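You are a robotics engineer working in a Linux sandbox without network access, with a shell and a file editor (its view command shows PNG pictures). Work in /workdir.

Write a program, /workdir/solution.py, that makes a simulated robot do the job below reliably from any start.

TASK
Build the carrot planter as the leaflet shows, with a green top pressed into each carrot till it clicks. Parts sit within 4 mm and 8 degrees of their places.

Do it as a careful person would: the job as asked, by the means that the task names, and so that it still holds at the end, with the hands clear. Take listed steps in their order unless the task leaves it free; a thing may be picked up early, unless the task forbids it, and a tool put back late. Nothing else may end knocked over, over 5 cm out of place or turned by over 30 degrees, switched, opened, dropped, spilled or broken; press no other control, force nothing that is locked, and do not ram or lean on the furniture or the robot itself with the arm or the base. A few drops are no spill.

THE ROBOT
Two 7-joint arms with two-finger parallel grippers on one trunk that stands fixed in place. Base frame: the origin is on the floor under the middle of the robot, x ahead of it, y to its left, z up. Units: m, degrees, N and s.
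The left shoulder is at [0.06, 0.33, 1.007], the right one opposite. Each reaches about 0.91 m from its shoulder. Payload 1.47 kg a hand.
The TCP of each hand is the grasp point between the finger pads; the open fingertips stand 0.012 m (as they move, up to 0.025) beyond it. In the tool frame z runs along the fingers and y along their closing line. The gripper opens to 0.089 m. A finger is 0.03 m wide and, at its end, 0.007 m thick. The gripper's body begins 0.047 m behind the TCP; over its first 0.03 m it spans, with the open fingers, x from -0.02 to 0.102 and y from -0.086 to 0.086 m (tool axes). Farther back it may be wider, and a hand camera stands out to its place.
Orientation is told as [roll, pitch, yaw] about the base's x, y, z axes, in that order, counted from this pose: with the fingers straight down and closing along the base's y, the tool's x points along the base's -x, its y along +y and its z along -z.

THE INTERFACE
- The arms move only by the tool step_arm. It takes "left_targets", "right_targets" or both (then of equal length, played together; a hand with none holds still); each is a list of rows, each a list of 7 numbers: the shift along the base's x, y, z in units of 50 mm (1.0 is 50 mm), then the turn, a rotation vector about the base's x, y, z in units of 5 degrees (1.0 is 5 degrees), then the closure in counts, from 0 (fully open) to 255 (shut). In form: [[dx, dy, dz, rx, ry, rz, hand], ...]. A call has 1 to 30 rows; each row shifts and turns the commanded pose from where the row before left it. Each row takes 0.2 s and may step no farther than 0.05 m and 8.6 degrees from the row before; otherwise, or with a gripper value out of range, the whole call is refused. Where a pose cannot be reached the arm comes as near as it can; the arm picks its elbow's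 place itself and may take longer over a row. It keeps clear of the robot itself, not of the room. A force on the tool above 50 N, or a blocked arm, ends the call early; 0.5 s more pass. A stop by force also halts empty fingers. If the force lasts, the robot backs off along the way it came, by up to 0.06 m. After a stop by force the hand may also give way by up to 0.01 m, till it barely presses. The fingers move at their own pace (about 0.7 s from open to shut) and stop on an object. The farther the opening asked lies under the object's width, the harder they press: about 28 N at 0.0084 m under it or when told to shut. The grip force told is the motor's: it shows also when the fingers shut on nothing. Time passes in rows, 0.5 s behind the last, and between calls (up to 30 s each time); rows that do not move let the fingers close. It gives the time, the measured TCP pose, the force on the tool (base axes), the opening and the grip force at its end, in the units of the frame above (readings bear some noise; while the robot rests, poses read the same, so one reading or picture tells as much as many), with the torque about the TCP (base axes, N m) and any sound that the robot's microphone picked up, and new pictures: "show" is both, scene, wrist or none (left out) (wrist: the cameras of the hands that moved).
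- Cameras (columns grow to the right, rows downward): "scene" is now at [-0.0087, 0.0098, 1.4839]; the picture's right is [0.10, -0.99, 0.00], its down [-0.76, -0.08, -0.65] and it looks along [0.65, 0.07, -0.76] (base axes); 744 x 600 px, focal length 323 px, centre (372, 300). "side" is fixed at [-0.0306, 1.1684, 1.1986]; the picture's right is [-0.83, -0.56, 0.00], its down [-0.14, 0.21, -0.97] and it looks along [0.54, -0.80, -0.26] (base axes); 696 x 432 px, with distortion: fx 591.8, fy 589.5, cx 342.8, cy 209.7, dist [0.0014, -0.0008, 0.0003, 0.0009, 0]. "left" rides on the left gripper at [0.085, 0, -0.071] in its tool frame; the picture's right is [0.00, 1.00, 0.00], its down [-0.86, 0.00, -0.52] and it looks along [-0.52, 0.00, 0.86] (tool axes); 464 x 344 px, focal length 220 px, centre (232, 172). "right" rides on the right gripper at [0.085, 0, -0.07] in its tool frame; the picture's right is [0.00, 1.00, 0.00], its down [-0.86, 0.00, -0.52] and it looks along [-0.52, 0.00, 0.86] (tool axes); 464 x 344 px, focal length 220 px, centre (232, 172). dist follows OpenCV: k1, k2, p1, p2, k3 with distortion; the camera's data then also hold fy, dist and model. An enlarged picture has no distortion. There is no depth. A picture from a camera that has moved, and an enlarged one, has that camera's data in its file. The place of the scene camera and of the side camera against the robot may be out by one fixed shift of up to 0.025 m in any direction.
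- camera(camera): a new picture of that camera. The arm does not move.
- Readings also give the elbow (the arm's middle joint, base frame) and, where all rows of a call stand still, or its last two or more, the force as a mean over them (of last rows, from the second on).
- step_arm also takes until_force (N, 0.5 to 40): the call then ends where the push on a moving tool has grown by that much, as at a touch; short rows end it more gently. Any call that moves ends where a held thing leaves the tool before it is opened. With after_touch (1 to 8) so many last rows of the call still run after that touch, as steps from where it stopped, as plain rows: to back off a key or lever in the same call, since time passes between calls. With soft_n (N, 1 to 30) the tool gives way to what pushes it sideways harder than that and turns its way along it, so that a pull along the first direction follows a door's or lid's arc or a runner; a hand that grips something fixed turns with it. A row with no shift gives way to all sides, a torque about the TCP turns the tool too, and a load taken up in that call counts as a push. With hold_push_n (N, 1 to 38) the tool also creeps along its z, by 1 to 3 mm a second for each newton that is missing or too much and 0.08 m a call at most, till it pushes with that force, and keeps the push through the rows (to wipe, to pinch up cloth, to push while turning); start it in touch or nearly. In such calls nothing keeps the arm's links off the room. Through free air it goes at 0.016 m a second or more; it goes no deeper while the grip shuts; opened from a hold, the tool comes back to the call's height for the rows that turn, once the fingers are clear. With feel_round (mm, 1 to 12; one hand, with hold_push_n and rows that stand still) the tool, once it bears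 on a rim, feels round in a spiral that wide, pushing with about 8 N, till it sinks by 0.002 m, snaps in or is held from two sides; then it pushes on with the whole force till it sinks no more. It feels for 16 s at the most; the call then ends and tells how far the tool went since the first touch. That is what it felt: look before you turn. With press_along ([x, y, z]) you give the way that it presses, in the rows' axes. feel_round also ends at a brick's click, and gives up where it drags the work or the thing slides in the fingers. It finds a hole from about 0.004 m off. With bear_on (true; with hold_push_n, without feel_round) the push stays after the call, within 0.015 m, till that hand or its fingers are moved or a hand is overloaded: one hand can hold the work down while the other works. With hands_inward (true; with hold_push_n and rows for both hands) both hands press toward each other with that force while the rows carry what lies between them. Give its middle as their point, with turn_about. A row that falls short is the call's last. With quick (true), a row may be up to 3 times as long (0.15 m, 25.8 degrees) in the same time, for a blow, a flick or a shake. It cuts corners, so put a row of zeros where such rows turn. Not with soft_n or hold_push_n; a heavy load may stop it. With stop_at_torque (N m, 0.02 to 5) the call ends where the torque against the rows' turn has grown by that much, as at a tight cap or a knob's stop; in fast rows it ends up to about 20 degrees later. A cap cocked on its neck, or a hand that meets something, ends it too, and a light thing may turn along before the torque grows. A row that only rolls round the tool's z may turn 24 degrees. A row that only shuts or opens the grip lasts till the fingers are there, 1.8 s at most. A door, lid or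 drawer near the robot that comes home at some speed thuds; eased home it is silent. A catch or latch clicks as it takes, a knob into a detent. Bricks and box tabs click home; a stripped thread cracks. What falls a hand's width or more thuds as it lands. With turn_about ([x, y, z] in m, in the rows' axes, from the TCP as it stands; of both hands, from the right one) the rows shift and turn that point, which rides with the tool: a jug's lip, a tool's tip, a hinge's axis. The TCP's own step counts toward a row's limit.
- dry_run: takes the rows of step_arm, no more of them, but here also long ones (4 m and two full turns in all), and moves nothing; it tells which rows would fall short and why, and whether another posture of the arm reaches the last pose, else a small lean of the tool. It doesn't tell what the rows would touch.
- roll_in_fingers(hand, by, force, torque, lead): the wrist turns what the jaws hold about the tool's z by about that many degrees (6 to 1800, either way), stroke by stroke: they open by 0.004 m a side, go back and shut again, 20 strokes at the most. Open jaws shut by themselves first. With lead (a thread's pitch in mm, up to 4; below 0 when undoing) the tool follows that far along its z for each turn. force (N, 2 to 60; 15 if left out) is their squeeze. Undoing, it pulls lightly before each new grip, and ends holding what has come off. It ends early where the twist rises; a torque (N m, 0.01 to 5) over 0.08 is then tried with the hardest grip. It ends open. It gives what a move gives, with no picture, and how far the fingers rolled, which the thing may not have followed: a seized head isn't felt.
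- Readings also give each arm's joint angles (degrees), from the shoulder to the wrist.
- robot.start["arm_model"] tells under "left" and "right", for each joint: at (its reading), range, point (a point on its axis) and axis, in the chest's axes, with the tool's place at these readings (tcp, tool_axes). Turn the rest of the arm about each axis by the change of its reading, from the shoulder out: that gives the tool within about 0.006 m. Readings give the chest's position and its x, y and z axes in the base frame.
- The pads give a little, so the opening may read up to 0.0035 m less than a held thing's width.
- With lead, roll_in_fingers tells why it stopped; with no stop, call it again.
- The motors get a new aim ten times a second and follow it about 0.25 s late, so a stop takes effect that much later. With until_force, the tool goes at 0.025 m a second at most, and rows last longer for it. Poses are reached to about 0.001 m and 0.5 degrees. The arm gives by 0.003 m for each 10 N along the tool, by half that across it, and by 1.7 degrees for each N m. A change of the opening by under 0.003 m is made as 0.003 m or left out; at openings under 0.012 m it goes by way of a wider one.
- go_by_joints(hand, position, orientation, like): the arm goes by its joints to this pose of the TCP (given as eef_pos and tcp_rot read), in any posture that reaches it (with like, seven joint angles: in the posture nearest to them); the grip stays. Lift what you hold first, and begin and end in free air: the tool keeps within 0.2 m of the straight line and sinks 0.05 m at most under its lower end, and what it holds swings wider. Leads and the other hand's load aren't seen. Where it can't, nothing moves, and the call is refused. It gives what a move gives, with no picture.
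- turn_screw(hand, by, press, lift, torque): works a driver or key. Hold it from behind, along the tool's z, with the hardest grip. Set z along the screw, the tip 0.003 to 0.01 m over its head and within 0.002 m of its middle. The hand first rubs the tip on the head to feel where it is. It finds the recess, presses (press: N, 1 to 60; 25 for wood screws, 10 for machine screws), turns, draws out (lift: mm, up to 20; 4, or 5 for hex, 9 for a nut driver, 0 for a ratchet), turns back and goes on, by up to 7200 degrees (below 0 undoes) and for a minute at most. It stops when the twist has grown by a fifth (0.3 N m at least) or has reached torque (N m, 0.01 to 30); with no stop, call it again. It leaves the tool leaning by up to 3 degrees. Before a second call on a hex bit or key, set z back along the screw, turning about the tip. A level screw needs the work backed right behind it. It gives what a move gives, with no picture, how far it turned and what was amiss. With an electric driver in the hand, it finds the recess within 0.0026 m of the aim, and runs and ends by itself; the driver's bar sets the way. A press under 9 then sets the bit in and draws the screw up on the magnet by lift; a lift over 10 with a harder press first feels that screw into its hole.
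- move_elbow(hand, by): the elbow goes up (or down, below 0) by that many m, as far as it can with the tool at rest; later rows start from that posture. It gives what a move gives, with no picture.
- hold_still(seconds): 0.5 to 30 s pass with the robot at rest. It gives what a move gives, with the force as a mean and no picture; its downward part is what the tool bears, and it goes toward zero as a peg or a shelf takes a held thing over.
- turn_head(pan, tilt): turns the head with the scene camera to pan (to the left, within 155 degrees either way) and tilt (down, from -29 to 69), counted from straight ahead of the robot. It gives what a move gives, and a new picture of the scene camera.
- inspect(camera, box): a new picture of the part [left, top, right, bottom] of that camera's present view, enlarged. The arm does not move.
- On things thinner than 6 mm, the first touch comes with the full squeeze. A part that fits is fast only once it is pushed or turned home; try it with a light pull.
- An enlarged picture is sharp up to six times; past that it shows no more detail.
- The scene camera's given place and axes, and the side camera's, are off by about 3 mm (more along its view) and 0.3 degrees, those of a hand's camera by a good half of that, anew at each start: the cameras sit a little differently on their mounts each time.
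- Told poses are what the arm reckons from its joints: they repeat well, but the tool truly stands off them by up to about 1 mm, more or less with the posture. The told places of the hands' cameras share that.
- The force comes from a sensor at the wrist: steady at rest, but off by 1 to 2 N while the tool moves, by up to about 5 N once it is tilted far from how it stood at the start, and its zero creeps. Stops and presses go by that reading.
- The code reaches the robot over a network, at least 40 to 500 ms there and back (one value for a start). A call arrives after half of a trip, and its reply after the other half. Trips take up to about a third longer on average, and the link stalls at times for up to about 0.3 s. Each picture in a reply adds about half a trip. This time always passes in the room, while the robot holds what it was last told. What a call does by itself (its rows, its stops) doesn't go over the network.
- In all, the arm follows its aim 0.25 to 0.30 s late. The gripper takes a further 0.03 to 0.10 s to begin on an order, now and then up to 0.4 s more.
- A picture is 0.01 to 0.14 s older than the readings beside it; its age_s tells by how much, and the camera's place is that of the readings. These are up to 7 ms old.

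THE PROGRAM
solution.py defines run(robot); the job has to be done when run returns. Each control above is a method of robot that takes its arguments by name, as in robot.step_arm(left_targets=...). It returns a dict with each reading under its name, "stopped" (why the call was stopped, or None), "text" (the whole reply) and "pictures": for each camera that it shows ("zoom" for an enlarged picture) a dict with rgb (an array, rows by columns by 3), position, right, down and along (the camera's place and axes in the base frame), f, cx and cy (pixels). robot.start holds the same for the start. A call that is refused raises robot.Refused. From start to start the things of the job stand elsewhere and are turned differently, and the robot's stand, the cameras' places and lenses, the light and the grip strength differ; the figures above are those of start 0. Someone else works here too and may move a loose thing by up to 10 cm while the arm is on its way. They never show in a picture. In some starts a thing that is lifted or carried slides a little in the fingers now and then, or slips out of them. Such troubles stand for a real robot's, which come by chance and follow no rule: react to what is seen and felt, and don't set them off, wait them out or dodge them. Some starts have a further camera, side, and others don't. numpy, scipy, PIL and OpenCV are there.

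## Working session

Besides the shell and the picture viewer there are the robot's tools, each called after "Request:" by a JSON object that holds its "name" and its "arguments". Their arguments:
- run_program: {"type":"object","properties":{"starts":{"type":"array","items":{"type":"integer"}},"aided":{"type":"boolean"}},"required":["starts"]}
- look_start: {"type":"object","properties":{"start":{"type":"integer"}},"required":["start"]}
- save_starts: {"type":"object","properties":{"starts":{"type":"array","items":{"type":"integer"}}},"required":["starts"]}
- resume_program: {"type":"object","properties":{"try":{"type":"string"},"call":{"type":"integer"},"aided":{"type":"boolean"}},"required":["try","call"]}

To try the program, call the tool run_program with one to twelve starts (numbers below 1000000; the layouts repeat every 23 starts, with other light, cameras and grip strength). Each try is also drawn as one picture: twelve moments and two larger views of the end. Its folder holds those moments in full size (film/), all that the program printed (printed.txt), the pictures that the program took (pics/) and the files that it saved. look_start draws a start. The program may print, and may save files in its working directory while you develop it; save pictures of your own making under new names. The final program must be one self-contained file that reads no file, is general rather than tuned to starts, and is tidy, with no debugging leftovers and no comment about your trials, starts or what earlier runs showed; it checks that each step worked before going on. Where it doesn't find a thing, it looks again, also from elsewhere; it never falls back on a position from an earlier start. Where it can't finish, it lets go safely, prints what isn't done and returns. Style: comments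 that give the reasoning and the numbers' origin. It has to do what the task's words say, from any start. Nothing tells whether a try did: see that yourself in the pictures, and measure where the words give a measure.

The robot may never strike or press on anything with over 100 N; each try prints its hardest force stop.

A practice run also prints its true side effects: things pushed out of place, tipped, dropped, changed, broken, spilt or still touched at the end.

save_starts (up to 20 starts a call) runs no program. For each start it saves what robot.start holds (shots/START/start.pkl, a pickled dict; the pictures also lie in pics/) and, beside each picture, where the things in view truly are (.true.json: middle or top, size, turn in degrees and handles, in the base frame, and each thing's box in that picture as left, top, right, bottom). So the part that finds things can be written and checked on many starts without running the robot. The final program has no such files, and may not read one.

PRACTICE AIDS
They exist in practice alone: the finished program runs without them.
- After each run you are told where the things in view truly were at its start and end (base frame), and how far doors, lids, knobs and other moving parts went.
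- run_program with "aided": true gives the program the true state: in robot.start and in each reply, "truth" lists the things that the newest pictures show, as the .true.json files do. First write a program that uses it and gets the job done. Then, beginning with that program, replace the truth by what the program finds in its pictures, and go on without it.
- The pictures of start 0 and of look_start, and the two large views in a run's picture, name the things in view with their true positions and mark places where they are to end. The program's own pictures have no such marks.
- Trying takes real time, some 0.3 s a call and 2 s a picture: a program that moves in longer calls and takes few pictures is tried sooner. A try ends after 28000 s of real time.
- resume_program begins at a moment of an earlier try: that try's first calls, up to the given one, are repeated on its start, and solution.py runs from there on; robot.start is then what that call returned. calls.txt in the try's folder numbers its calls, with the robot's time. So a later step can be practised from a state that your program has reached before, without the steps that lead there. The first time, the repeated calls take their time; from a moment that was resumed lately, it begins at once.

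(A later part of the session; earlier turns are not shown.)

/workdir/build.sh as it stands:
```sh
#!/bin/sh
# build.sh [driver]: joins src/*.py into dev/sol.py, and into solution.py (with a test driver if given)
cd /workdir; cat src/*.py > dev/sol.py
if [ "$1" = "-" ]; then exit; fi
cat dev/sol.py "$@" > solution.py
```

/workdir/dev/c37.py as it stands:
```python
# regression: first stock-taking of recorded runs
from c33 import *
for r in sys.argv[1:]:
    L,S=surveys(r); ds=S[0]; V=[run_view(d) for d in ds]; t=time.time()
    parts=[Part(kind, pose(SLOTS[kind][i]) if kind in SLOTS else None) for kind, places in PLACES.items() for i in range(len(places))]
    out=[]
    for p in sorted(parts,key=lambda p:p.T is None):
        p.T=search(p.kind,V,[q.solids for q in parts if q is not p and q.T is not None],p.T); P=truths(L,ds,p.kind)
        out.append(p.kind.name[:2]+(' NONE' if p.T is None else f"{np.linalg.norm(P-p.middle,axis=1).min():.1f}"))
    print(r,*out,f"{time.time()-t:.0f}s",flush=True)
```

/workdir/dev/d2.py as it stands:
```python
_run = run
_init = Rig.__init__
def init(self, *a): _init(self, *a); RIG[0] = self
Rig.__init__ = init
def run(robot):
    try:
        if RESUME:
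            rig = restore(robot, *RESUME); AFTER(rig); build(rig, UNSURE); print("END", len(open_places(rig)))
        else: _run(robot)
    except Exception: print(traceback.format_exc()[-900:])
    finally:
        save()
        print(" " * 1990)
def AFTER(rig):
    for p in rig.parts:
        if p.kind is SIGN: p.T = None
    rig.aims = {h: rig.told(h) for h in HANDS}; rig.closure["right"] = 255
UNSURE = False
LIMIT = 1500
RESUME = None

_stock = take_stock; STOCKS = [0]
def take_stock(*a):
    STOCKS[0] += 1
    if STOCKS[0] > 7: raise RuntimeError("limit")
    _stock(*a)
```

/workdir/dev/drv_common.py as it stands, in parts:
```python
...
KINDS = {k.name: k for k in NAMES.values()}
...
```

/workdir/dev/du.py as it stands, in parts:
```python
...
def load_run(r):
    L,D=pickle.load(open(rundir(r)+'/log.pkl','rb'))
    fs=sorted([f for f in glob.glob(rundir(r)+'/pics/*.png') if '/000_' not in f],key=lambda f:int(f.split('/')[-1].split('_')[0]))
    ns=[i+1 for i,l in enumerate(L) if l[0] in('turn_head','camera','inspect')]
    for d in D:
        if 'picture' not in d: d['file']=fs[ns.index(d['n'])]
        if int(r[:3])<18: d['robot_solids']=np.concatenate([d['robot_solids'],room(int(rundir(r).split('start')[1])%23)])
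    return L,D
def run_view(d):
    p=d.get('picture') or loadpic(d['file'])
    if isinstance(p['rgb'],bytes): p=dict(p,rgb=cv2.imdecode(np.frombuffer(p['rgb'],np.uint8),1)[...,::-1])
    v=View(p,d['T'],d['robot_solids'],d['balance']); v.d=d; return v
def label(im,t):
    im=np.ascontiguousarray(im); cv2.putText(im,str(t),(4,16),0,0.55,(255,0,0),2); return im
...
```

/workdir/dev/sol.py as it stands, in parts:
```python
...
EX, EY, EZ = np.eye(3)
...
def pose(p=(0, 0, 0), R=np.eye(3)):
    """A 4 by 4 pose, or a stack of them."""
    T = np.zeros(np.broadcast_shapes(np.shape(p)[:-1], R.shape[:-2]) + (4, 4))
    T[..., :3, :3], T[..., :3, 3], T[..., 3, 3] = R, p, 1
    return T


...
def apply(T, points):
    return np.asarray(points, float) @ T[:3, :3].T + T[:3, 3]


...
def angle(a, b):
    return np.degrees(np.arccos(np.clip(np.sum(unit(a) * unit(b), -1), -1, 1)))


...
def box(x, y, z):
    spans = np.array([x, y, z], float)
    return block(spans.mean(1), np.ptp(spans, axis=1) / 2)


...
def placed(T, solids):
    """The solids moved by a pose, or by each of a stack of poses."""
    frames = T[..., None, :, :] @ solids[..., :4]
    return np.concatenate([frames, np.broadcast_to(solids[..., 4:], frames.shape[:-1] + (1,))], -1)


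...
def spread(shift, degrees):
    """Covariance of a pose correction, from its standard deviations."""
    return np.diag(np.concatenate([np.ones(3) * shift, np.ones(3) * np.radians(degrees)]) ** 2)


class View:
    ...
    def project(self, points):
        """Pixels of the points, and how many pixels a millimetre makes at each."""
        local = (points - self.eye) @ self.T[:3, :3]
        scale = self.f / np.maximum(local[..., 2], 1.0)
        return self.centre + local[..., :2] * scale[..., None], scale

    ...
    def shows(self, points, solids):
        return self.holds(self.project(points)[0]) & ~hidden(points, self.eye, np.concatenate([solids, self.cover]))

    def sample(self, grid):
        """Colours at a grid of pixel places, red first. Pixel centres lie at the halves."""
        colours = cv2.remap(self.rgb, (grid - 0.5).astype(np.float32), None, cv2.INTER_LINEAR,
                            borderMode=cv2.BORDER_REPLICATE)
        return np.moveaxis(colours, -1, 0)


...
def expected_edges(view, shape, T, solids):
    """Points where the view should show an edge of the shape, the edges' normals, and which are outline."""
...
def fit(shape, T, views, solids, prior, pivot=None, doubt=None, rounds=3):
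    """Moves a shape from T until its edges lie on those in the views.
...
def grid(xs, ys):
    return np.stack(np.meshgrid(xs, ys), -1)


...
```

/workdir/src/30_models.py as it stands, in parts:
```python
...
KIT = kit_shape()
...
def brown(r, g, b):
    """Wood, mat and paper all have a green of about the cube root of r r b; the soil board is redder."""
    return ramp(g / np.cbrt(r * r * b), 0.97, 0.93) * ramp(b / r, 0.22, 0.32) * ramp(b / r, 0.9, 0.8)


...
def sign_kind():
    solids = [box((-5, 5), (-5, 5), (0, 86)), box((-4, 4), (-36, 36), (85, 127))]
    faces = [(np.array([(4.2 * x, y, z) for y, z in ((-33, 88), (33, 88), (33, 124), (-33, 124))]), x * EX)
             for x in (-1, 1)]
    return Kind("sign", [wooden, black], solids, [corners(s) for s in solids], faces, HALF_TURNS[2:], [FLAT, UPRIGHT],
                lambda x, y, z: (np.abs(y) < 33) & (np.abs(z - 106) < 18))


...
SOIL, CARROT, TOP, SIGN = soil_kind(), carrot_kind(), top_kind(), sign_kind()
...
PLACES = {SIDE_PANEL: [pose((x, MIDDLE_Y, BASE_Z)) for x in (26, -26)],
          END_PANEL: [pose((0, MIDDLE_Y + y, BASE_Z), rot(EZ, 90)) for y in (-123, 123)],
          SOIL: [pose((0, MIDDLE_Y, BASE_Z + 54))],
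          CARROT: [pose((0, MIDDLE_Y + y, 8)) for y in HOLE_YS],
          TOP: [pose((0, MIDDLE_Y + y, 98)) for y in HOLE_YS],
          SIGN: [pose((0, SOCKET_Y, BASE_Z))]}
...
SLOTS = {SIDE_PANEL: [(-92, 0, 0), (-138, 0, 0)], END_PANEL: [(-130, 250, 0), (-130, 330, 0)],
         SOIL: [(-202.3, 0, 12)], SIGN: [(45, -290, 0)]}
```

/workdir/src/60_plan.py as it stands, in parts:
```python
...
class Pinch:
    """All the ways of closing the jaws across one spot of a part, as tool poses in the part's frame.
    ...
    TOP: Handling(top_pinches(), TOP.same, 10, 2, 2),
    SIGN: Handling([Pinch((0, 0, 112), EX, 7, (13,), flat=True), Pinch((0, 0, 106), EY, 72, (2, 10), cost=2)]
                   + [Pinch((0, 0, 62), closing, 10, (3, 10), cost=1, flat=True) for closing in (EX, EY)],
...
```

```bash
cd /workdir/dev; (python c9.py a 0 1 2 3 4 5 6 > /tmp/o1) & python c9.py a 7 8 9 10 11 12 > /tmp/o2; wait; cat /tmp/o1 /tmp/o2
```

```text
L 0 [687. 116.] s6:3 s6:2 e6:14 e6:14 s58:4 c29:11 c29:11 *c26:7 c29:11 *c29:9 c29:10 *c18:17(g1.8) c29:12 t32:10 t32:15 *t33:11 t32:10 *t14:15 t32:11 *SIGN10:15 *t33:15 t32:10 SIGN72:16
L 1 [685.  -2.] s6:5 s6:4 e6:18 e6:13 s58:6 c29:10 c29:9 c29:13 *c26:13 c29:12 *c29:15 c29:10 *t60:11 t32:9 *t3:16(g1.8) t32:9 *SIGN10:15 t32:14 t32:12 *t33:7 t32:11 SIGN72:15
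L 2 [715. 131.] s6:4 s6:2 e6:17 e6:13 s58:3 c29:9 c29:10 c29:10 c29:13 c29:13 *t60:10 t32:10 *t60:10(g1.9) t32:12 *t60:16 t32:11 *t14:19 t32:14 *SIGN10:14 *t14:20 t32:14 SIGN10:16
L 3 [605.  28.] s6:3 s6:2 e6:13 e6:15 s58:4 c29:4 c29:10 c29:9 c29:15 c29:19 t32:12 *t60:11 t32:11 *t60:15 t32:10 *t60:15 t32:10 *SIGN10:15 *t60:11(g1.9) t32:11 SIGN72:13
L 4 [695.  57.] s6:4 s6:2 e6:16 e6:13 s58:4 c29:11 c29:11 *c29:7 c29:11 *c18:9 c29:10 *c18:14 c29:10 t32:10 *t32:12 t32:11 *t32:9 t32:11 *t14:16 t32:10 *SIGN10:14 *t60:17 t32:11 SIGN72:16
L 5 [655.  62.] s6:3 s6:2 e6:14 e6:14 s58:3 c29:9 c29:11 c29:13 *c29:8 c29:12 *c29:15(g1.7) c29:9 t32:12 *t33:9 t32:10 *t3:12 t32:11 *t14:12 t32:11 *SIGN10:14 *t60:8 t32:11 SIGN72:13
L 6 [601.  11.] s6:3 s6:2 e6:15 e6:14 s58:4 c29:9 c29:11 c29:11 c29:13 *c26:11(g1.9) c29:12 t8:5 t32:12 t32:13 *SIGN72:14 *t14:9 t32:10 *t60:10 t32:11 SIGN72:15
L 7 [628.  27.] s6:3 s6:2 e6:14 e6:13 s58:4 c29:9 c29:10 c29:11 c29:17 *c26:10 c29:12 t32:11 t32:13 *t60:12 t32:11 *SIGN10:14 *t3:14 t32:10 *t3:14 t32:12 SIGN72:13
L 8 [585. -89.] s6:2 s6:3 e6:12 e6:16 s58:3 c29:10 c29:12 c29:14 c29:14 *c26:10 c29:11 t32:12 t32:16 t32:18(g1.2) *t33:10 t32:10 *t60:10 t32:9 SIGN7:3
L 9 [ 700. -102.] s6:4 s6:5 e6:15 e6:17 s58:6 c29:9 c29:12 c29:11 [shove [-102.  316.   13.] by [-1. 39.  0.] t2 turn 2 c11 23s] *c18:9 c29:12 [shove [-63. 277.  13.] by [  2. -44.   0.] t12 turn 1 c12 20s] *c18:8 c29:12 t8:5 t8:5 *t33:12(g1.5) t32:10 *SIGN10:15 *t60:10 t32:10 *t33:13 t32:9 SIGN72:15
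L 10 [597.  76.] s6:3 s6:2 e6:13 e6:14 s58:4 c29:10 c29:10 c29:10 c29:11 c29:14(g0.8) t32:15(g1.5) *t14:12 t32:11 *t60:14 t32:12 *t60:13 t32:11 *SIGN10:14 *t3:13 t32:11 SIGN72:13
L 11 [601.  59.] s6:3 s6:2 e6:13 e6:12 s58:4 c29:11 c29:12 c29:11 c29:11 *c26:8 c29:11 t32:10 t32:15(g1.9) *t60:10 t32:12 *t33:12 t32:11 *t60:13 t32:10 SIGN7:3
L 12 [ 593. -104.] s6:2 s6:2 e6:13 e6:16 s58:3 c29:10 c29:11 c29:14 c29:17 *c18:9 c29:12 t8:5 t32:13 t32:16 *t14:11 t32:11 *t14:15 t32:11 SIGN7:3
```

```bash
cd /workdir && ./build.sh dev/drv_common.py dev/d2.py
```

```text
(no output)
```

Request:
{"name": "run_program", "arguments": {"starts": [26,29,30,31,33,35], "aided": true}}

```text
start 26: the program ran to its end; ended at 1153 s after 731 calls; force stops 0; side effects: none; picture: runs/026_start26/film.png
truly, at the start (base frame, m): long side panel middle [0.514, 0.038, 0.775], turned -96.0 degrees; short end panel middle [0.501, 0.291, 0.775], turned -96.0 degrees; long side panel middle [0.468, 0.043, 0.775], turned -96.0 degrees; short end panel middle [0.509, 0.37, 0.775], turned -96.0 degrees; soil board middle [0.404, 0.049, 0.764], turned -96.0 degrees; wooden carrot middle [0.538, 0.229, 0.76], turned 6.0 degrees; wooden carrot middle [0.438, 0.412, 0.76], turned -151.0 degrees; wooden carrot middle [0.47, 0.352, 0.76], turned -28.0 degrees; wooden carrot middle [0.57, 0.273, 0.798], turned -85.0 degrees; wooden carrot middle [0.684, 0.545, 0.752], turned -67.0 degrees; garden sign middle [0.621, -0.264, 0.811], turned -96.0 degrees; carrot top middle [0.427, -0.232, 0.754], turned 161.0 degrees; carrot top middle [0.562, -0.327, 0.754], turned 151.0 degrees; carrot top middle [0.652, -0.345, 0.752], turned -33.0 degrees; carrot top middle [0.577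, -0.258, 0.754], turned -40.0 degrees; carrot top middle [0.675, -0.225, 0.749], turned 168.0 degrees
truly, at the end (base frame, m): long side panel middle [0.634, 0.047, 0.791], turned -96.0 degrees; short end panel middle [0.619, 0.171, 0.791], turned -6.0 degrees; long side panel middle [0.582, 0.051, 0.791], turned -96.0 degrees; short end panel middle [0.595, -0.074, 0.791], turned -6.0 degrees; soil board middle [0.608, 0.049, 0.822], turned 84.0 degrees; wooden carrot middle [0.616, 0.132, 0.806], turned 21.0 degrees; wooden carrot middle [0.608, 0.048, 0.806], turned -35.0 degrees; wooden carrot middle [0.599, -0.034, 0.806], turned -167.0 degrees; wooden carrot middle [0.604, 0.007, 0.806], turned 132.0 degrees; wooden carrot middle [0.611, 0.091, 0.806], turned -119.0 degrees; garden sign middle [0.591, -0.117, 0.827], turned -95.0 degrees; carrot top middle [0.608, 0.048, 0.876], turned 84.0 degrees; carrot top middle [0.599, -0.034, 0.876], turned 84.0 degrees; carrot top middle [0.604, 0.007, 0.876], turned 84.0 degrees; carrot top middle [0.616, 0.132, 0.876], turned 84.0 degrees; carrot top middle [0.611, 0.091, 0.876], turned 84.0 degrees
[0.1 0.1 0. ] [-0.1 -0.1  0. ] err [ 0.88  0.5  -0.5 ] 0
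  [731] seen 1v 16/43 top [  1.5 -63.4  98. ] tilt 0.4 share 0.90 moved [-0.1 -0.1 -0.1] [ 0. -0. -0.] err [ 1.77 -0.26 -1.16] 0
  [731] seen 1v 14/43 top [  0.7 -21.4  98.5] tilt 0.3 share 1.00 moved [ 0.1 -0.   0.1] [-0. -0. -0.] err [ 0.23  0.35 -0.66] 0
  [731] seen 1v 14/42 sign [   1.4 -146.7   15.6] tilt 0.3 share 0.79 moved [-0.1 -0.1 -0.1] [-0.  -0.   0.1] err [ 1.14 -0.24 -1.06] 0
The planter is built.
calls 731 real in calls 950 cpu 117

start 29: the program ran to its end; ended at 1096 s after 704 calls; force stops 0; side effects: none; picture: runs/026_start29/film.png
truly, at the start (base frame, m): long side panel middle [0.509, 0.0, 0.775], turned -83.0 degrees; short end panel middle [0.441, 0.243, 0.775], turned -83.0 degrees; long side panel middle [0.464, -0.006, 0.775], turned -83.0 degrees; short end panel middle [0.432, 0.322, 0.775], turned -83.0 degrees; soil board middle [0.4, -0.014, 0.764], turned -83.0 degrees; wooden carrot middle [0.364, 0.359, 0.76], turned -64.0 degrees; wooden carrot middle [0.536, 0.523, 0.752], turned 53.0 degrees; wooden carrot middle [0.491, 0.245, 0.76], turned 34.0 degrees; wooden carrot middle [0.417, 0.168, 0.76], turned -149.0 degrees; wooden carrot middle [0.368, 0.161, 0.76], turned -127.0 degrees; garden sign middle [0.681, -0.272, 0.811], turned -83.0 degrees; carrot top middle [0.642, -0.288, 0.754], turned -9.0 degrees; carrot top middle [0.645, -0.235, 0.754], turned -65.0 degrees; carrot top middle [0.734, -0.218, 0.748], turned 59.0 degrees; carrot top middle [0.525, -0.276, 0.78], turned -83.0 degrees; carrot top middle [0.705, -0.345, 0.754], turned 45.0 degrees
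truly, at the end (base frame, m): long side panel middle [0.624, 0.034, 0.791], turned -83.0 degrees; short end panel middle [0.613, -0.092, 0.791], turned -173.0 degrees; long side panel middle [0.573, 0.027, 0.791], turned -83.0 degrees; short end panel middle [0.584, 0.153, 0.791], turned 7.0 degrees; soil board middle [0.599, 0.03, 0.822], turned 97.0 degrees; wooden carrot middle [0.593, 0.072, 0.806], turned 64.0 degrees; wooden carrot middle [0.603, -0.011, 0.806], turned -77.0 degrees; wooden carrot middle [0.588, 0.113, 0.806], turned -34.0 degrees; wooden carrot middle [0.598, 0.03, 0.806], turned 91.0 degrees; wooden carrot middle [0.609, -0.054, 0.806], turned -175.0 degrees; garden sign middle [0.618, -0.135, 0.827], turned -83.0 degrees; carrot top middle [0.588, 0.114, 0.876], turned 97.0 degrees; carrot top middle [0.593, 0.072, 0.876], turned 97.0 degrees; carrot top middle [0.598, 0.03, 0.876], turned 97.0 degrees; carrot top middle [0.604, -0.011, 0.876], turned 97.0 degrees; carrot top middle [0.609, -0.054, 0.876], turned 97.0 degrees
moved [-0.   0.1 -0. ] [-0. -0.  0.] err [ 0.14 -0.22  0.83] 0
  [704] seen 1v 13/43 top [  0.7 -64.8  98.5] tilt 0.3 share 1.00 moved [ 0.1 -0.1  0.1] [ 0. -0.  0.] err [0.19 0.52 0.57] 0
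  [704] seen 1v 14/43 top [ -0.4 -21.9  99. ] tilt 0.2 share 0.92 moved [ 0.2 -0.5  0.2] [ 0.1 -0.  -0. ] err [-1.01  0.1   1.04] 0
  [704] seen 1v 24/43 sign [   0.1 -146.7   16.1] tilt 0.3 share 0.74 moved [-0.1 -0.1 -0.1] [ 0. -0.  0.] err [0.37 0.06 0.65] 0
The planter is built.
calls 704 real in calls 904 cpu 105

start 30: the program ran to its end; ended at 1158 s after 758 calls; force stops 0; side effects: none; picture: runs/026_start30/film.png
truly, at the start (base frame, m): long side panel middle [0.536, 0.027, 0.775], turned -90.0 degrees; short end panel middle [0.497, 0.277, 0.775], turned -90.0 degrees; long side panel middle [0.49, 0.027, 0.775], turned -90.0 degrees; short end panel middle [0.497, 0.357, 0.775], turned -90.0 degrees; soil board middle [0.426, 0.027, 0.764], turned -90.0 degrees; wooden carrot middle [0.691, 0.461, 0.752], turned 67.0 degrees; wooden carrot middle [0.541, 0.331, 0.76], turned 18.0 degrees; wooden carrot middle [0.801, 0.311, 0.752], turned -51.0 degrees; wooden carrot middle [0.408, 0.26, 0.76], turned -12.0 degrees; wooden carrot middle [0.529, 0.452, 0.757], turned -10.0 degrees; garden sign middle [0.673, -0.263, 0.811], turned -90.0 degrees; carrot top middle [0.624, -0.215, 0.754], turned -154.0 degrees; carrot top middle [0.63, -0.261, 0.754], turned 51.0 degrees; carrot top middle [0.75, -0.266, 0.746], turned 105.0 degrees; carrot top middle [0.709, -0.324, 0.754], turned -4.0 degrees; carrot top middle [0.481, -0.265, 0.754], turned 180.0 degrees
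truly, at the end (base frame, m): long side panel middle [0.654, 0.047, 0.791], turned -90.0 degrees; short end panel middle [0.627, 0.169, 0.791], turned 0.0 degrees; long side panel middle [0.602, 0.046, 0.791], turned -90.0 degrees; short end panel middle [0.628, -0.076, 0.791], turned 0.0 degrees; soil board middle [0.628, 0.046, 0.822], turned 90.0 degrees; wooden carrot middle [0.628, 0.047, 0.806], turned 155.0 degrees; wooden carrot middle [0.627, 0.13, 0.806], turned 2.0 degrees; wooden carrot middle [0.627, 0.089, 0.806], turned 139.0 degrees; wooden carrot middle [0.628, -0.037, 0.806], turned -20.0 degrees; wooden carrot middle [0.627, 0.005, 0.806], turned 1.0 degrees; garden sign middle [0.629, -0.12, 0.827], turned -90.0 degrees; carrot top middle [0.627, 0.089, 0.876], turned 90.0 degrees; carrot top middle [0.627, 0.13, 0.876], turned 90.0 degrees; carrot top middle [0.628, -0.037, 0.876], turned 90.0 degrees; carrot top middle [0.628, 0.005, 0.876], turned 90.0 degrees; carrot top middle [0.628, 0.047, 0.876], turned 90.0 degrees
 [ 0.3 -0.8  0.2] [ 0.3  0.  -0.1] err [-0.54 -0.53  0.97] 1
  [758] seen 1v 14/43 top [  0.1 103.4  98.6] tilt 0.3 share 1.00 moved [ 0.1 -0.   0. ] [-0.1 -0.1  0. ] err [0.09 0.16 0.82] 0
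  [758] seen 1v 11/43 top [  0.1 -22.1  98.7] tilt 0.3 share 0.97 moved [ 0.2 -0.4  0.2] [0.1 0.  0. ] err [-0.5  -0.55  0.98] 1
  [758] seen 1v 8/43 sign [   0.4 -147.5   16.3] tilt 0.1 share 0.81 moved [-0.1 -0.1  0.1] [0.  0.1 0.1] err [-0.8  -0.94  1.18] 0
The planter is built.
calls 758 real in calls 917 cpu 128

start 31: the program ran to its end; ended at 1293 s after 835 calls; force stops 0; side effects: none; picture: runs/026_start31/film.png
truly, at the start (base frame, m): long side panel middle [0.493, -0.079, 0.775], turned -96.0 degrees; short end panel middle [0.48, 0.173, 0.775], turned -96.0 degrees; long side panel middle [0.447, -0.075, 0.775], turned -96.0 degrees; short end panel middle [0.487, 0.253, 0.775], turned -96.0 degrees; soil board middle [0.384, -0.069, 0.764], turned -96.0 degrees; wooden carrot middle [0.392, 0.136, 0.76], turned -156.0 degrees; wooden carrot middle [0.528, 0.195, 0.76], turned 156.0 degrees; wooden carrot middle [0.73, 0.277, 0.754], turned 132.0 degrees; wooden carrot middle [0.726, 0.22, 0.754], turned -49.0 degrees; wooden carrot middle [0.445, 0.222, 0.76], turned -23.0 degrees; garden sign middle [0.601, -0.381, 0.811], turned -96.0 degrees; carrot top middle [0.407, -0.348, 0.754], turned -49.0 degrees; carrot top middle [0.652, -0.466, 0.746], turned -13.0 degrees; carrot top middle [0.634, -0.422, 0.752], turned 78.0 degrees; carrot top middle [0.565, -0.343, 0.754], turned -71.0 degrees; carrot top middle [0.551, -0.462, 0.754], turned 120.0 degrees
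truly, at the end (base frame, m): long side panel middle [0.613, -0.071, 0.791], turned -96.0 degrees; short end panel middle [0.599, 0.053, 0.791], turned 174.0 degrees; long side panel middle [0.561, -0.066, 0.791], turned -96.0 degrees; short end panel middle [0.575, -0.191, 0.791], turned 174.0 degrees; soil board middle [0.587, -0.068, 0.822], turned -96.0 degrees; wooden carrot middle [0.594, 0.015, 0.806], turned 114.0 degrees; wooden carrot middle [0.578, -0.152, 0.806], turned -99.0 degrees; wooden carrot middle [0.587, -0.068, 0.806], turned 101.0 degrees; wooden carrot middle [0.582, -0.11, 0.806], turned -7.0 degrees; wooden carrot middle [0.591, -0.027, 0.806], turned -171.0 degrees; garden sign middle [0.571, -0.235, 0.827], turned 84.0 degrees; carrot top middle [0.595, 0.015, 0.876], turned 84.0 degrees; carrot top middle [0.578, -0.152, 0.876], turned 85.0 degrees; carrot top middle [0.587, -0.068, 0.876], turned 85.0 degrees; carrot top middle [0.591, -0.027, 0.876], turned 85.0 degrees; carrot top middle [0.582, -0.11, 0.876], turned 85.0 degrees
[0.2 0.3 0.2] [-0.1 -0.   0. ] err [ 0.06 -0.48  0.24] 0
  [835] seen 1v 15/43 top [ -0.2 -63.8  98.6] tilt 0.2 share 0.98 moved [ 0.1 -0.   0. ] [ 0.1 -0.  -0. ] err [ 0.09 -0.13  0.26] 0
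  [835] seen 1v 12/44 top [ 0.7 20.2 98.7] tilt 0.3 share 1.00 moved [ 0.   0.1 -0. ] [ 0. -0. -0.] err [-0.02 -0.63  0.26] 0
  [835] seen 1v 7/42 sign [   4.5 -147.8   16.9] tilt 2.2 share 0.86 moved [ 0.2 -0.2 -0.1] [-0.1 -0.2  0. ] err [ 1.29 -0.53  1.19] 0
The planter is built.
calls 835 real in calls 1003 cpu 120

start 33: the program ran to its end; ended at 1170 s after 714 calls; force stops 0; side effects: none; picture: runs/026_start33/film.png
truly, at the start (base frame, m): long side panel middle [0.505, 0.073, 0.775], turned -88.0 degrees; short end panel middle [0.46, 0.322, 0.775], turned -88.0 degrees; long side panel middle [0.459, 0.072, 0.775], turned -88.0 degrees; short end panel middle [0.458, 0.402, 0.775], turned -88.0 degrees; soil board middle [0.395, 0.07, 0.764], turned -88.0 degrees; wooden carrot middle [0.381, 0.345, 0.76], turned 120.0 degrees; wooden carrot middle [0.394, 0.461, 0.76], turned -153.0 degrees; wooden carrot middle [0.508, 0.39, 0.76], turned -178.0 degrees; wooden carrot middle [0.459, 0.585, 0.752], turned -63.0 degrees; wooden carrot middle [0.423, 0.289, 0.76], turned 28.0 degrees; garden sign middle [0.651, -0.212, 0.811], turned -88.0 degrees; carrot top middle [0.617, -0.166, 0.754], turned -5.0 degrees; carrot top middle [0.699, -0.278, 0.749], turned -11.0 degrees; carrot top middle [0.453, -0.202, 0.754], turned -153.0 degrees; carrot top middle [0.607, -0.232, 0.754], turned -32.0 degrees; carrot top middle [0.7, -0.176, 0.749], turned 170.0 degrees
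truly, at the end (base frame, m): long side panel middle [0.623, 0.097, 0.791], turned -88.0 degrees; short end panel middle [0.594, 0.219, 0.791], turned 2.0 degrees; long side panel middle [0.571, 0.095, 0.791], turned -88.0 degrees; short end panel middle [0.6, -0.027, 0.791], turned 2.0 degrees; soil board middle [0.597, 0.095, 0.822], turned 92.0 degrees; wooden carrot middle [0.595, 0.137, 0.806], turned -17.0 degrees; wooden carrot middle [0.598, 0.054, 0.806], turned -41.0 degrees; wooden carrot middle [0.594, 0.18, 0.806], turned 17.0 degrees; wooden carrot middle [0.597, 0.096, 0.806], turned -73.0 degrees; wooden carrot middle [0.599, 0.012, 0.806], turned 114.0 degrees; garden sign middle [0.601, -0.071, 0.827], turned -87.0 degrees; carrot top middle [0.598, 0.054, 0.876], turned 92.0 degrees; carrot top middle [0.595, 0.137, 0.876], turned 92.0 degrees; carrot top middle [0.599, 0.012, 0.876], turned 92.0 degrees; carrot top middle [0.594, 0.18, 0.876], turned 91.0 degrees; carrot top middle [0.597, 0.096, 0.876], turned 92.0 degrees
ed [ 0.1 -0.1  0. ] [ 0. -0. -0.] err [ 0.09 -0.14  0.63] 0
  [714] seen 1v 17/42 top [ -0.1 103.8  98.6] tilt 0.1 share 1.00 moved [0.1 0.  0. ] [-0.1 -0.1  0. ] err [-0.15 -0.43  0.57] 0
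  [714] seen 1v 15/42 top [ 0.  61.3 98.6] tilt 0.3 share 1.00 moved [ 0.1  0.  -0. ] [-0.  -0.1  0. ] err [0.1  0.17 0.61] 0
  [714] seen 1v 24/43 sign [  -0.6 -146.6   16.3] tilt 0.3 share 0.77 moved [-0.1 -0.1  0.1] [-0.1  0.2  0.1] err [-0.22  0.03  0.83] 0
The planter is built.
calls 714 real in calls 925 cpu 101

start 35: the program ran to its end; ended at 1723 s after 933 calls; force stops 0; side effects: none; picture: runs/026_start35/film.png
truly, at the start (base frame, m): long side panel middle [0.502, -0.098, 0.775], turned -94.0 degrees; short end panel middle [0.481, 0.154, 0.775], turned -94.0 degrees; long side panel middle [0.456, -0.095, 0.775], turned -94.0 degrees; short end panel middle [0.486, 0.234, 0.775], turned -94.0 degrees; soil board middle [0.392, -0.091, 0.764], turned -94.0 degrees; wooden carrot middle [0.433, 0.277, 0.763], turned -113.0 degrees; wooden carrot middle [0.528, 0.3, 0.76], turned 18.0 degrees; wooden carrot middle [0.545, 0.097, 0.76], turned -70.0 degrees; wooden carrot middle [0.385, 0.1, 0.76], turned -100.0 degrees; wooden carrot middle [0.622, 0.367, 0.752], turned 125.0 degrees; garden sign middle [0.619, -0.397, 0.811], turned -94.0 degrees; carrot top middle [0.421, -0.419, 0.754], turned 160.0 degrees; carrot top middle [0.674, -0.436, 0.746], turned 24.0 degrees; carrot top middle [0.588, -0.461, 0.754], turned -7.0 degrees; carrot top middle [0.579, -0.402, 0.754], turned 155.0 degrees; carrot top middle [0.462, -0.431, 0.78], turned -94.0 degrees
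truly, at the end (base frame, m): long side panel middle [0.621, -0.086, 0.791], turned -94.0 degrees; short end panel middle [0.603, 0.038, 0.791], turned -4.0 degrees; long side panel middle [0.569, -0.082, 0.791], turned -94.0 degrees; short end panel middle [0.587, -0.207, 0.791], turned -4.0 degrees; soil board middle [0.595, -0.084, 0.822], turned -94.0 degrees; wooden carrot middle [0.593, -0.126, 0.806], turned 91.0 degrees; wooden carrot middle [0.59, -0.169, 0.806], turned 73.0 degrees; wooden carrot middle [0.595, -0.085, 0.806], turned -151.0 degrees; wooden carrot middle [0.598, -0.042, 0.806], turned 158.0 degrees; wooden carrot middle [0.601, -0.001, 0.806], turned 167.0 degrees; garden sign middle [0.584, -0.251, 0.827], turned -94.0 degrees; carrot top middle [0.595, -0.085, 0.876], turned 86.0 degrees; carrot top middle [0.592, -0.126, 0.876], turned 86.0 degrees; carrot top middle [0.598, -0.042, 0.876], turned 86.0 degrees; carrot top middle [0.59, -0.169, 0.876], turned 87.0 degrees; carrot top middle [0.601, -0.001, 0.876], turned -94.0 degrees
-0.   0.  -0.1] [-0. -0.  0.] err [ 0.66 -0.35 -0.58] 0
  [933] seen 1v 13/43 top [  0.6 -22.2  98.4] tilt 0.4 share 1.00 moved [ 0.1 -0.   0. ] [ 0.  -0.1 -0. ] err [ 0.71 -0.48 -0.37] 0
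  [933] seen 1v 14/43 top [ -0.  103.9  98.7] tilt 0.2 share 1.00 moved [0.1 0.1 0. ] [-0. -0.  0.] err [-0.51  0.39 -0.16] 0
  [933] seen 1v 13/44 sign [   0.1 -146.9   15.9] tilt 0.2 share 0.83 moved [-0.1 -0.  -0.1] [-0.   0.   0.1] err [ 0.18 -0.08 -0.34] 0
The planter is built.
calls 933 real in calls 1228 cpu 351
```

```bash
cd /workdir; python dev/sumry.py 026
```

```text
026_start26: | 29 side l6 1>0 c4 | 58 side l6 2>0 c2 (76 hand 3v s0.89 [-0.9 -1.1 -19.7][-0.2 0.2 0.1]) | 88 end l6 1>0 c13 | 119 end l6 2>0 c15 | 149 soil l58 0>0 c4 | 179 carrot l29 0>0 c4 | 207 carrot l29 58>30 c10 | 237 carrot r29 56>30 c10 (254 hand 3v s0.90 [-4. 8.3 3.5][5.7 3.3 -0.1]) | 267 carrot l29 7>90 c16 | 301 carrot l29 8>90 c19 | 334 top r32 10>80 c10 (352 hand 2v s0.75 [-0.6 3.2 -2. ][3.9 -0.6 0.7]) Pr F15 | 380*top r60 3>3 c12 | 398 top l32 3>90 c10 Pr F17 | 447*top r60 11>10 c13 | 465 top l32 3>90 c11 (475 grip [0.0, 32.0, 0.4, -0.5, -0.0]) {Setback: the jaws haven't closed well on the top} {[500] stock top [-195. -180. 6.] [-167. -251. 6.]} | 500 top r32 3>90 c13 (527 seen top 3v 11/110 s0.73 mv[-1.7 -0.3 2.4]) Pr F17 (545 seen top 3v 29/104 s0.79 mv[2.3 0.1 -2.1]) | 545*top r60 2>20 c15 | 564 top l32 4>90 c11 (583 hand 3v s0.81 [-1. 0.3 -0.2][0.6 1. -3.7]) Pl F17 | 613*sign r72 90>0 c14 | 631*top r60 5>3 c11 | 647 top l32 3>90 c10 Pl F17 | 695 sign r10 10>80 c15 {The planter is built.} {calls 731 real in calls 950 cpu 117}
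026_start29: | 29 side l6 1>0 c4 | 59 side l6 2>0 c2 | 90 end r6 10>10 c15 | 119 end l6 1>0 c13 | 145 soil l58 0>0 c4 (168 miss) | 181 carrot l29 16>80 c9 | 210 carrot r29 56>30 c11 {Setback: the right arm finds no free way} | 237 carrot l29 21>80 c12 | 265 carrot r29 23>70 c12 | 298 carrot r29 27>60 c16 | 324*carrot l26 12>5 c10 | 343 carrot l29 45>40 c12 | 378 top r8 0>0 c4 Pl F17 | 422 top r32 3>100 c12 Pl F18 | 472 top r32 6>90 c12 Pr F17 | 521*sign r72 91>0 c15 | 542*top r14 4>3 c10 | 559 top r32 4>90 c12 Pl F15 | 605*top r60 4>3 c9 | 621 top r32 3>90 c12 Pl F17 | 669 sign r72 10>80 c14 {The planter is built.} {calls 704 real in calls 904 cpu 105}
026_start30: | 29 side l6 1>0 c4 | 57 side l6 2>0 c2 | 88 end l6 10>10 c15 | 118 end l6 1>0 c14 | 145 soil l58 0>0 c4 (150 seen soil 2v -0/97 s1.00 mv[-0.1 0.1 -0.1]) (174 seen soil 3v -49/114 s0.91 mv[0.1 0.2 0. ]) {Setback: the soil board isn't seen in its place} {[199] stock soil board [0. 20. 74.] [-0. 20. 74.]} | 199 carrot l29 54>20 c8 (218 hand 3v s0.58 [-1. -0.6 0. ][-0.4 0.8 0.4]) | 227 carrot l29 46>40 c9 | 256 carrot l29 15>70 c10 | 285*carrot l29 16>15 c7 | 304 carrot l29 26>60 c11 (334 seen carrot 3v 40/55 s0.82 mv[1.2 -3.6 0.1]) | 334*carrot l26 22>5 c10 (343 grip [27.8, 26.0, 0.5, 0.1, -0.3]) | 351 carrot l29 6>80 c10 | 380 top r32 7>90 c11 Pr F17 | 431 top r32 6>100 c13 Pr F16 | 483*top r60 2>3 c12 (492 grip [0.0, 60.0, -3.3, 2.9, 7.3]) {Setback: the jaws haven't closed well on the top} {[522] stock top [-147. -291. 6.] [-205. -293. 5.]} | 522 top r32 2>90 c16 (542 hand 3v s0.53 [0. 0. -0.2][-0. 0.4 -0.5]) Pl F16 | 568*sign r10 60>30 c15 | 588*top r3 2>3 c14 | 606 top l32 1>90 c10 Pl F17 | 657*top r3 5>3 c15 | 673 top l32 5>90 c11 Pl F18 | 722 sign r72 1>90 c16 {The planter is built.} {calls 758 real in calls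 917 cpu 128}
026_start31: | 29 side r6 0>0 c2 | 59 side l6 1>0 c4 | 88 end l6 1>0 c12 | 115 end r6 20>20 c17 | 144 soil r58 0>0 c3 (160 hand 3v s0.92 [0.3 0.6 -6.8][-0.5 0.2 0.1]) (172 seen soil 3v 0/117 s0.91 mv[0.2 -0.1 0.2]) | 172 carrot r29 7>80 c10 | 199 carrot r29 58>30 c10 | 228 carrot l29 11>90 c14 (233 seen carrot 2v -66/66 s0.00 mv[0.2 0.5 0.1]) {Setback: the carrot is not where it was} {[256] stock carrot [109. 378. 7.] [200. 434. 5.]} | 256 carrot l29 49>70 c13 (281 seen carrot 2v 29/36 s0.75 mv[2.3 0.4 -1.3]) | 281 carrot l29 57>90 c14 | 312*carrot l26 7>5 c10 | 330 carrot r29 35>50 c11 | 361 top r32 4>90 c11 (380 hand 3v s0.77 [4. -0.4 -0.4][0.2 -5.2 -0.4]) Pr F18 | 411 top r32 7>100 c15 {REFUSED 422 the top has left the fingers} {Setback: the top has left the fingers} | 449 top r32 22>70 c17 Pl F14 | 499 top r32 17>80 c16 Pl F18 | 549 top r32 7>100 c18 (570 hand 3v s0.77 [2.3 -3.3 -0.8][-3.9 -4. -0.3]) Pr F16 | 601*top r60 4>3 c9 | 618 top r32 3>90 c10 Pr F16 | 662 sign r7 1>0 c3 (671 grip [10.1, 7.0, 0.2, -0.2, -0.2]) {Setback: the jaws haven't closed well on the sign} | 698 sign r7 0>0 c4 (706 grip [10.1, 7.0, 0.0, -0.3, 0.2]) {Setback: the jaws haven't closed well on the sign} | 732 sign r7 10>10 c9 (740 grip [10.1, 7.0, 0.2, -0.4, -0.1]) {Setback: the jaws haven't closed well on the sign} | 768 sign r7 1>0 c8 (776 grip [10.1, 7.0, 0.1, -0.3, -0.0]) {Setback: the jaws haven't closed well on the sign} | 802 sign r72 19>20 c15 (806 seen sign 2v 30/65 s0.89 mv[-3.8 1.7 0.2]) (830 seen sign 3v 10/74 s0.70 mv[4.3 -0.6 1. ]) {The planter is built.} {calls 835 real in calls 1003 cpu 120}
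026_start33: | 29 side l6 1>0 c4 | 57 side l6 2>0 c2 | 88 end l6 1>0 c13 | 116 end l6 1>0 c14 | 145 soil l58 0>0 c4 (175 seen soil 3v -2/112 s0.90 mv[0.2 0.2 0.1]) | 175 carrot l29 16>70 c9 | 203 carrot l29 56>30 c10 | 233 carrot l29 37>70 c10 | 261 carrot l29 46>40 c11 | 293 carrot l29 24>70 c14 | 320 top r32 2>90 c14 Pl F17 | 367*top r14 8>7 c13 | 386 top l32 6>90 c12 Pl F18 | 438*top r60 10>11 c13 | 457 top l32 4>90 c11 Pl F16 | 507*top r60 7>21 c14 (517 grip [45.2, 60.0, -0.8, 1.5, 5.4]) {Setback: the jaws haven't closed well on the top} {[546] stock top [91. -357. 2.] [89. -355. 3.]} | 546 top r32 29>60 c22 Pl F16 | 593*sign r10 61>30 c14 | 613*top r3 6>3 c13 | 629 top l32 3>90 c11 Pl F18 | 679 sign r72 10>80 c15 {The planter is built.} {calls 714 real in calls 925 cpu 101}
026_start35: | 29 side r6 1>0 c2 (46 hand 3v s0.88 [-0.2 0.1 -5.4][-0.1 -0.1 0.1]) | 58 side r6 2>0 c2 | 89 end l6 0>0 c13 {REFUSED 100 the end panel has left the fingers} {Setback: the end panel has left the fingers} | 124 end l6 0>0 c14 {151 SHOVE end panel [-89. 248. 3.] by [-14. -22. 0.] t0 turn 24 c27 267.9} {[158] stroke True [-0.4 0.3 0. ]} (161 off [7.0, 18.7]) | 161*carrot l18 11>5 c12 (165 seen carrot 2v 60/61 s0.99 mv[0.9 -10.8 -0.7]) (178 off [1.6, 6.3]) {178 SHOVE end panel [-93. 228. 3.] by [3. -19. 0.] t1 turn 10 c26 332.9} {[186] stroke True [-0.7 2.3 2.9]} (189 off [2.9, 10.1]) {189 SHOVE end panel [-93. 215. 4.] by [-8. -19. 0.] t0 turn 8 c26 364.1} {[196] stroke True [-0.3 0.6 0.5]} {199 SHOVE end panel [-95. 201. 4.] by [1. -20. 0.] t1 turn 6 c26 398.6} {[206] stroke True [-0.4 0.4 0.8]} (209 off [2.2, 6.4]) {209 SHOVE end panel [-96. 187. 3.] by [20. -8. 0.] t0 turn 25 c26 431.1} {[216] stroke False [-0.7 -0.6 2.2]} (219 off [8.8, 18.0]) {219 SHOVE end panel [-90. 187. 4.] by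 [2. -19. 0.] t0 turn 6 c26 463.9} {[226] stroke True [-0.6 0.4 0.3]} {229 SHOVE end panel [-91. 173. 4.] by [3. -20. 0.] t0 turn 7 c26 497.6} {[236] stroke True [-0.3 0.5 0.3]} (239 off [2.8, 6.8]) {239 SHOVE end panel [-91. 158. 3.] by [19. -6. 0.] t1 turn 7 c26 526.2} {[246] stroke True [-0.3 0.4 0.1]} (249 off [7.1, 9.4]) {Setback: no end panel is seen that can be taken} {Setback: no end panel is seen that can be taken} {297 SHOVE end panel [-76. 157. 3.] by [-16. 53. 0.] t38 turn 3 c42 629.2} {[304] stroke False [-0.6 0.6 0.5]} (306 off [30.6, 6.6]) {306 SHOVE end panel [-80. 177. 3.] by [19. 6. 0.] t0 turn 22 c27 660.6} {[313] stroke True [-0.6 1. 0.2]} (316 off [2.7, 11.7]) {316 SHOVE end panel [-69. 177. 4.] by [-2. 27. 0.] t3 turn 25 c28 688.0} {[323] stroke False [-0. 0.6 0.3]} (326 off [18.4, 24.5]) {326 SHOVE end panel [-68. 181. 3.] by [-4. 36. 0.] t1 turn 39 c27 713.6} {[333] stroke False [0.2 0.7 0.5]} (336 off [23.8, 36.9]) {336 SHOVE end panel [-68. 195. 4.] by [-20. 1. 0.] t0 turn 8 c27 740.1} {[345] stroke True [-0.4 0.4 0.1]} {348 SHOVE end panel [-79. 195. 4.] by [-0. -20. 0.] t0 turn 4 c26 772.5} {[355] stroke True [-0.6 0.3 0.1]} {358 SHOVE end panel [-79. 179. 3.] by [-2. -20. 0.] t0 turn 9 c26 801.9} {[365] stroke True [-0.5 0.3 0.1]} (368 off [1.9, 7.3]) {368 SHOVE end panel [-79. 162. 3.] by [-71. -1. 0.] t39 turn 85 c37 829.0} {[376] stroke False [2. -0.6 0.3]} (379 off [24.2, 70.2]) {379 SHOVE end panel [-104. 156. 3.] by [20. 2. 0.] t0 turn 12 c27 854.5} {[388] stroke True [0.3 1. 0.1]} | 391 end l39 9>80 c52 (417 seen end 1v 5/7 s0.55 mv[-0. 0.3 0.4]) | 417 soil r58 0>0 c3 (447 seen soil 3v -14/103 s0.86 mv[0.2 -0.2 -0. ]) | 447 carrot l29 16>80 c10 | 472 carrot r29 59>30 c11 | 503 carrot l29 36>50 c10 | 531 carrot l29 4>90 c15 | 565 carrot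 l29 17>70 c17 | 594 top r8 2>0 c4 Pr F17 | 636 top r32 14>80 c12 Pr F18 | 687*top r14 3>3 c10 | 704 top r32 4>90 c12 Pr F15 | 754*top r60 15>11 c12 (764 grip [49.9, 60.0, 3.3, 1.0, 5.7]) {Setback: the jaws haven't closed well on the top} | 793 top r32 4>90 c15 Pr F16 | 839*top r14 37>37 c16 | 857 top r32 4>90 c11 Pr F15 | 902 sign r7 2>0 c2 (907 seen sign 2v 28/58 s0.79 mv[-2.8 1.5 -1.1]) (911 grip [9.9, 7.0, 0.3, 0.6, 0.0]) {The planter is built.} {calls 933 real in calls 1228 cpu 351}
```

```bash
cd /workdir && python - <<'E'
p='src/30_models.py'; s=open(p).read()
s=s.replace("box((-4, 4), (-36, 36), (85, 127))","box((-5, 5), (-36, 36), (85, 127))").replace("(4.2 * x, y, z)","(5 * x, y, z)")
open(p,'w').write(s)
p='src/60_plan.py'; s=open(p).read()
s=s.replace("Pinch((0, 0, 112), EX, 7,","Pinch((0, 0, 112), EX, 10,")
open(p,'w').write(s)
E
./build.sh -; cd dev; cat > c38.py <<'E'
from c33 import *
ims=[]
def crop(v,pts,items,n=240,k=.62):
    px=v.project(pts)[0]; c=(px.min(0)+px.max(0))/2; hw=np.ptp(px,axis=0).max()*k
    im=np.moveaxis(v.sample(grid(np.linspace(c[0]-hw,c[0]+hw,n),np.linspace(c[1]-hw,c[1]+hw,n))),0,-1).clip(0,255).astype(np.uint8).copy()
    for sh,T in items:
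        for u,w in ((v.project(expected_edges(v,sh,T,KIT.solids)[0])[0]-c+hw)/(2*hw)*(n-1)).round().astype(int):
            if 0<=u<n and 0<=w<n: im[w,u]=(255,0,255)
    return label(im,v.d['n'])
if __name__=='__main__':
  for r,a,b,T0 in (('026_start31',828,830,PLACES[SIGN][0]),('026_start35',906,907,pose(SLOTS[SIGN][0]))):
    L,D=load_run(r); V=[run_view(d) for d in D if a<=d['n']<=b]
    others=[placed(T,KINDS[n].solids) for n,T in V[-1].d['parts'] if T is not None and n!='sign']
    T,_,sh=fit(SIGN,T0,V,np.concatenate([KIT.solids,*others]),spread(2,2)); print(T[:3,3],angle(T[:3,2],EZ),sh)
    ims+=[crop(v,apply(T,SIGN.pieces[1]),[(SIGN,T)]) for v in V]
  row=[]
  L,D=load_run('026_start30')
  for d in D:
    if d['n'] in (149,150,172,173,174):
        v=run_view(d); T=[T for n,T in d['parts'] if n=='soil board'][0]
        pts=apply(T,SOIL.skin[0][SOIL.skin[1][:,2]>0.8*np.linalg.norm(SOIL.skin[1],axis=1)]); pts=pts[v.shows(pts+EZ,KIT.solids)]
        c=v.sample(v.project(pts)[0][None])[:,0]; r_,g_,b_=c
        print(d['n'],d['camera'],d['balance'],np.median(c,1),np.percentile(g_/np.cbrt(r_*r_*b_),[10,50,90]),np.percentile(b_/r_,[10,50,90]),brown(*c).mean())
        row.append(crop(v,pts,[],k=.5))
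  cv2.imwrite('/tmp/m.png',np.vstack([np.hstack(ims),np.hstack(row)])[...,::-1])
E
python c38.py
```

```text
[  -0.16 -146.79   15.  ] 0.26841548535504706 0.7918552036199095
[  43.77 -289.38   -0.63] 0.7294495437160193 0.7554179566563467
149 left [0.94 0.92 0.93] [70.59 45.64 23.95] [0.92 0.94 1.29] [0.08 0.33 0.62] 0.51002336
150 scene [0.84 0.84 0.85] [64.31 42.21 21.14] [0.92 0.94 1.05] [0.19 0.33 0.46] 0.5001016
172 scene [0.84 0.84 0.85] [60.63 37.77 15.55] [0.93 0.99 1.22] [0.1  0.25 0.35] 0.17795783
173 left [0.94 0.92 0.93] [58.74 39.46 20.4 ] [0.92 0.94 1.07] [0.12 0.32 0.43] 0.46887255
174 right [1.02 0.91 0.85] [44.89 25.95  6.33] [0.92 1.02 1.21] [0.09 0.17 0.33] 0.030612338
```

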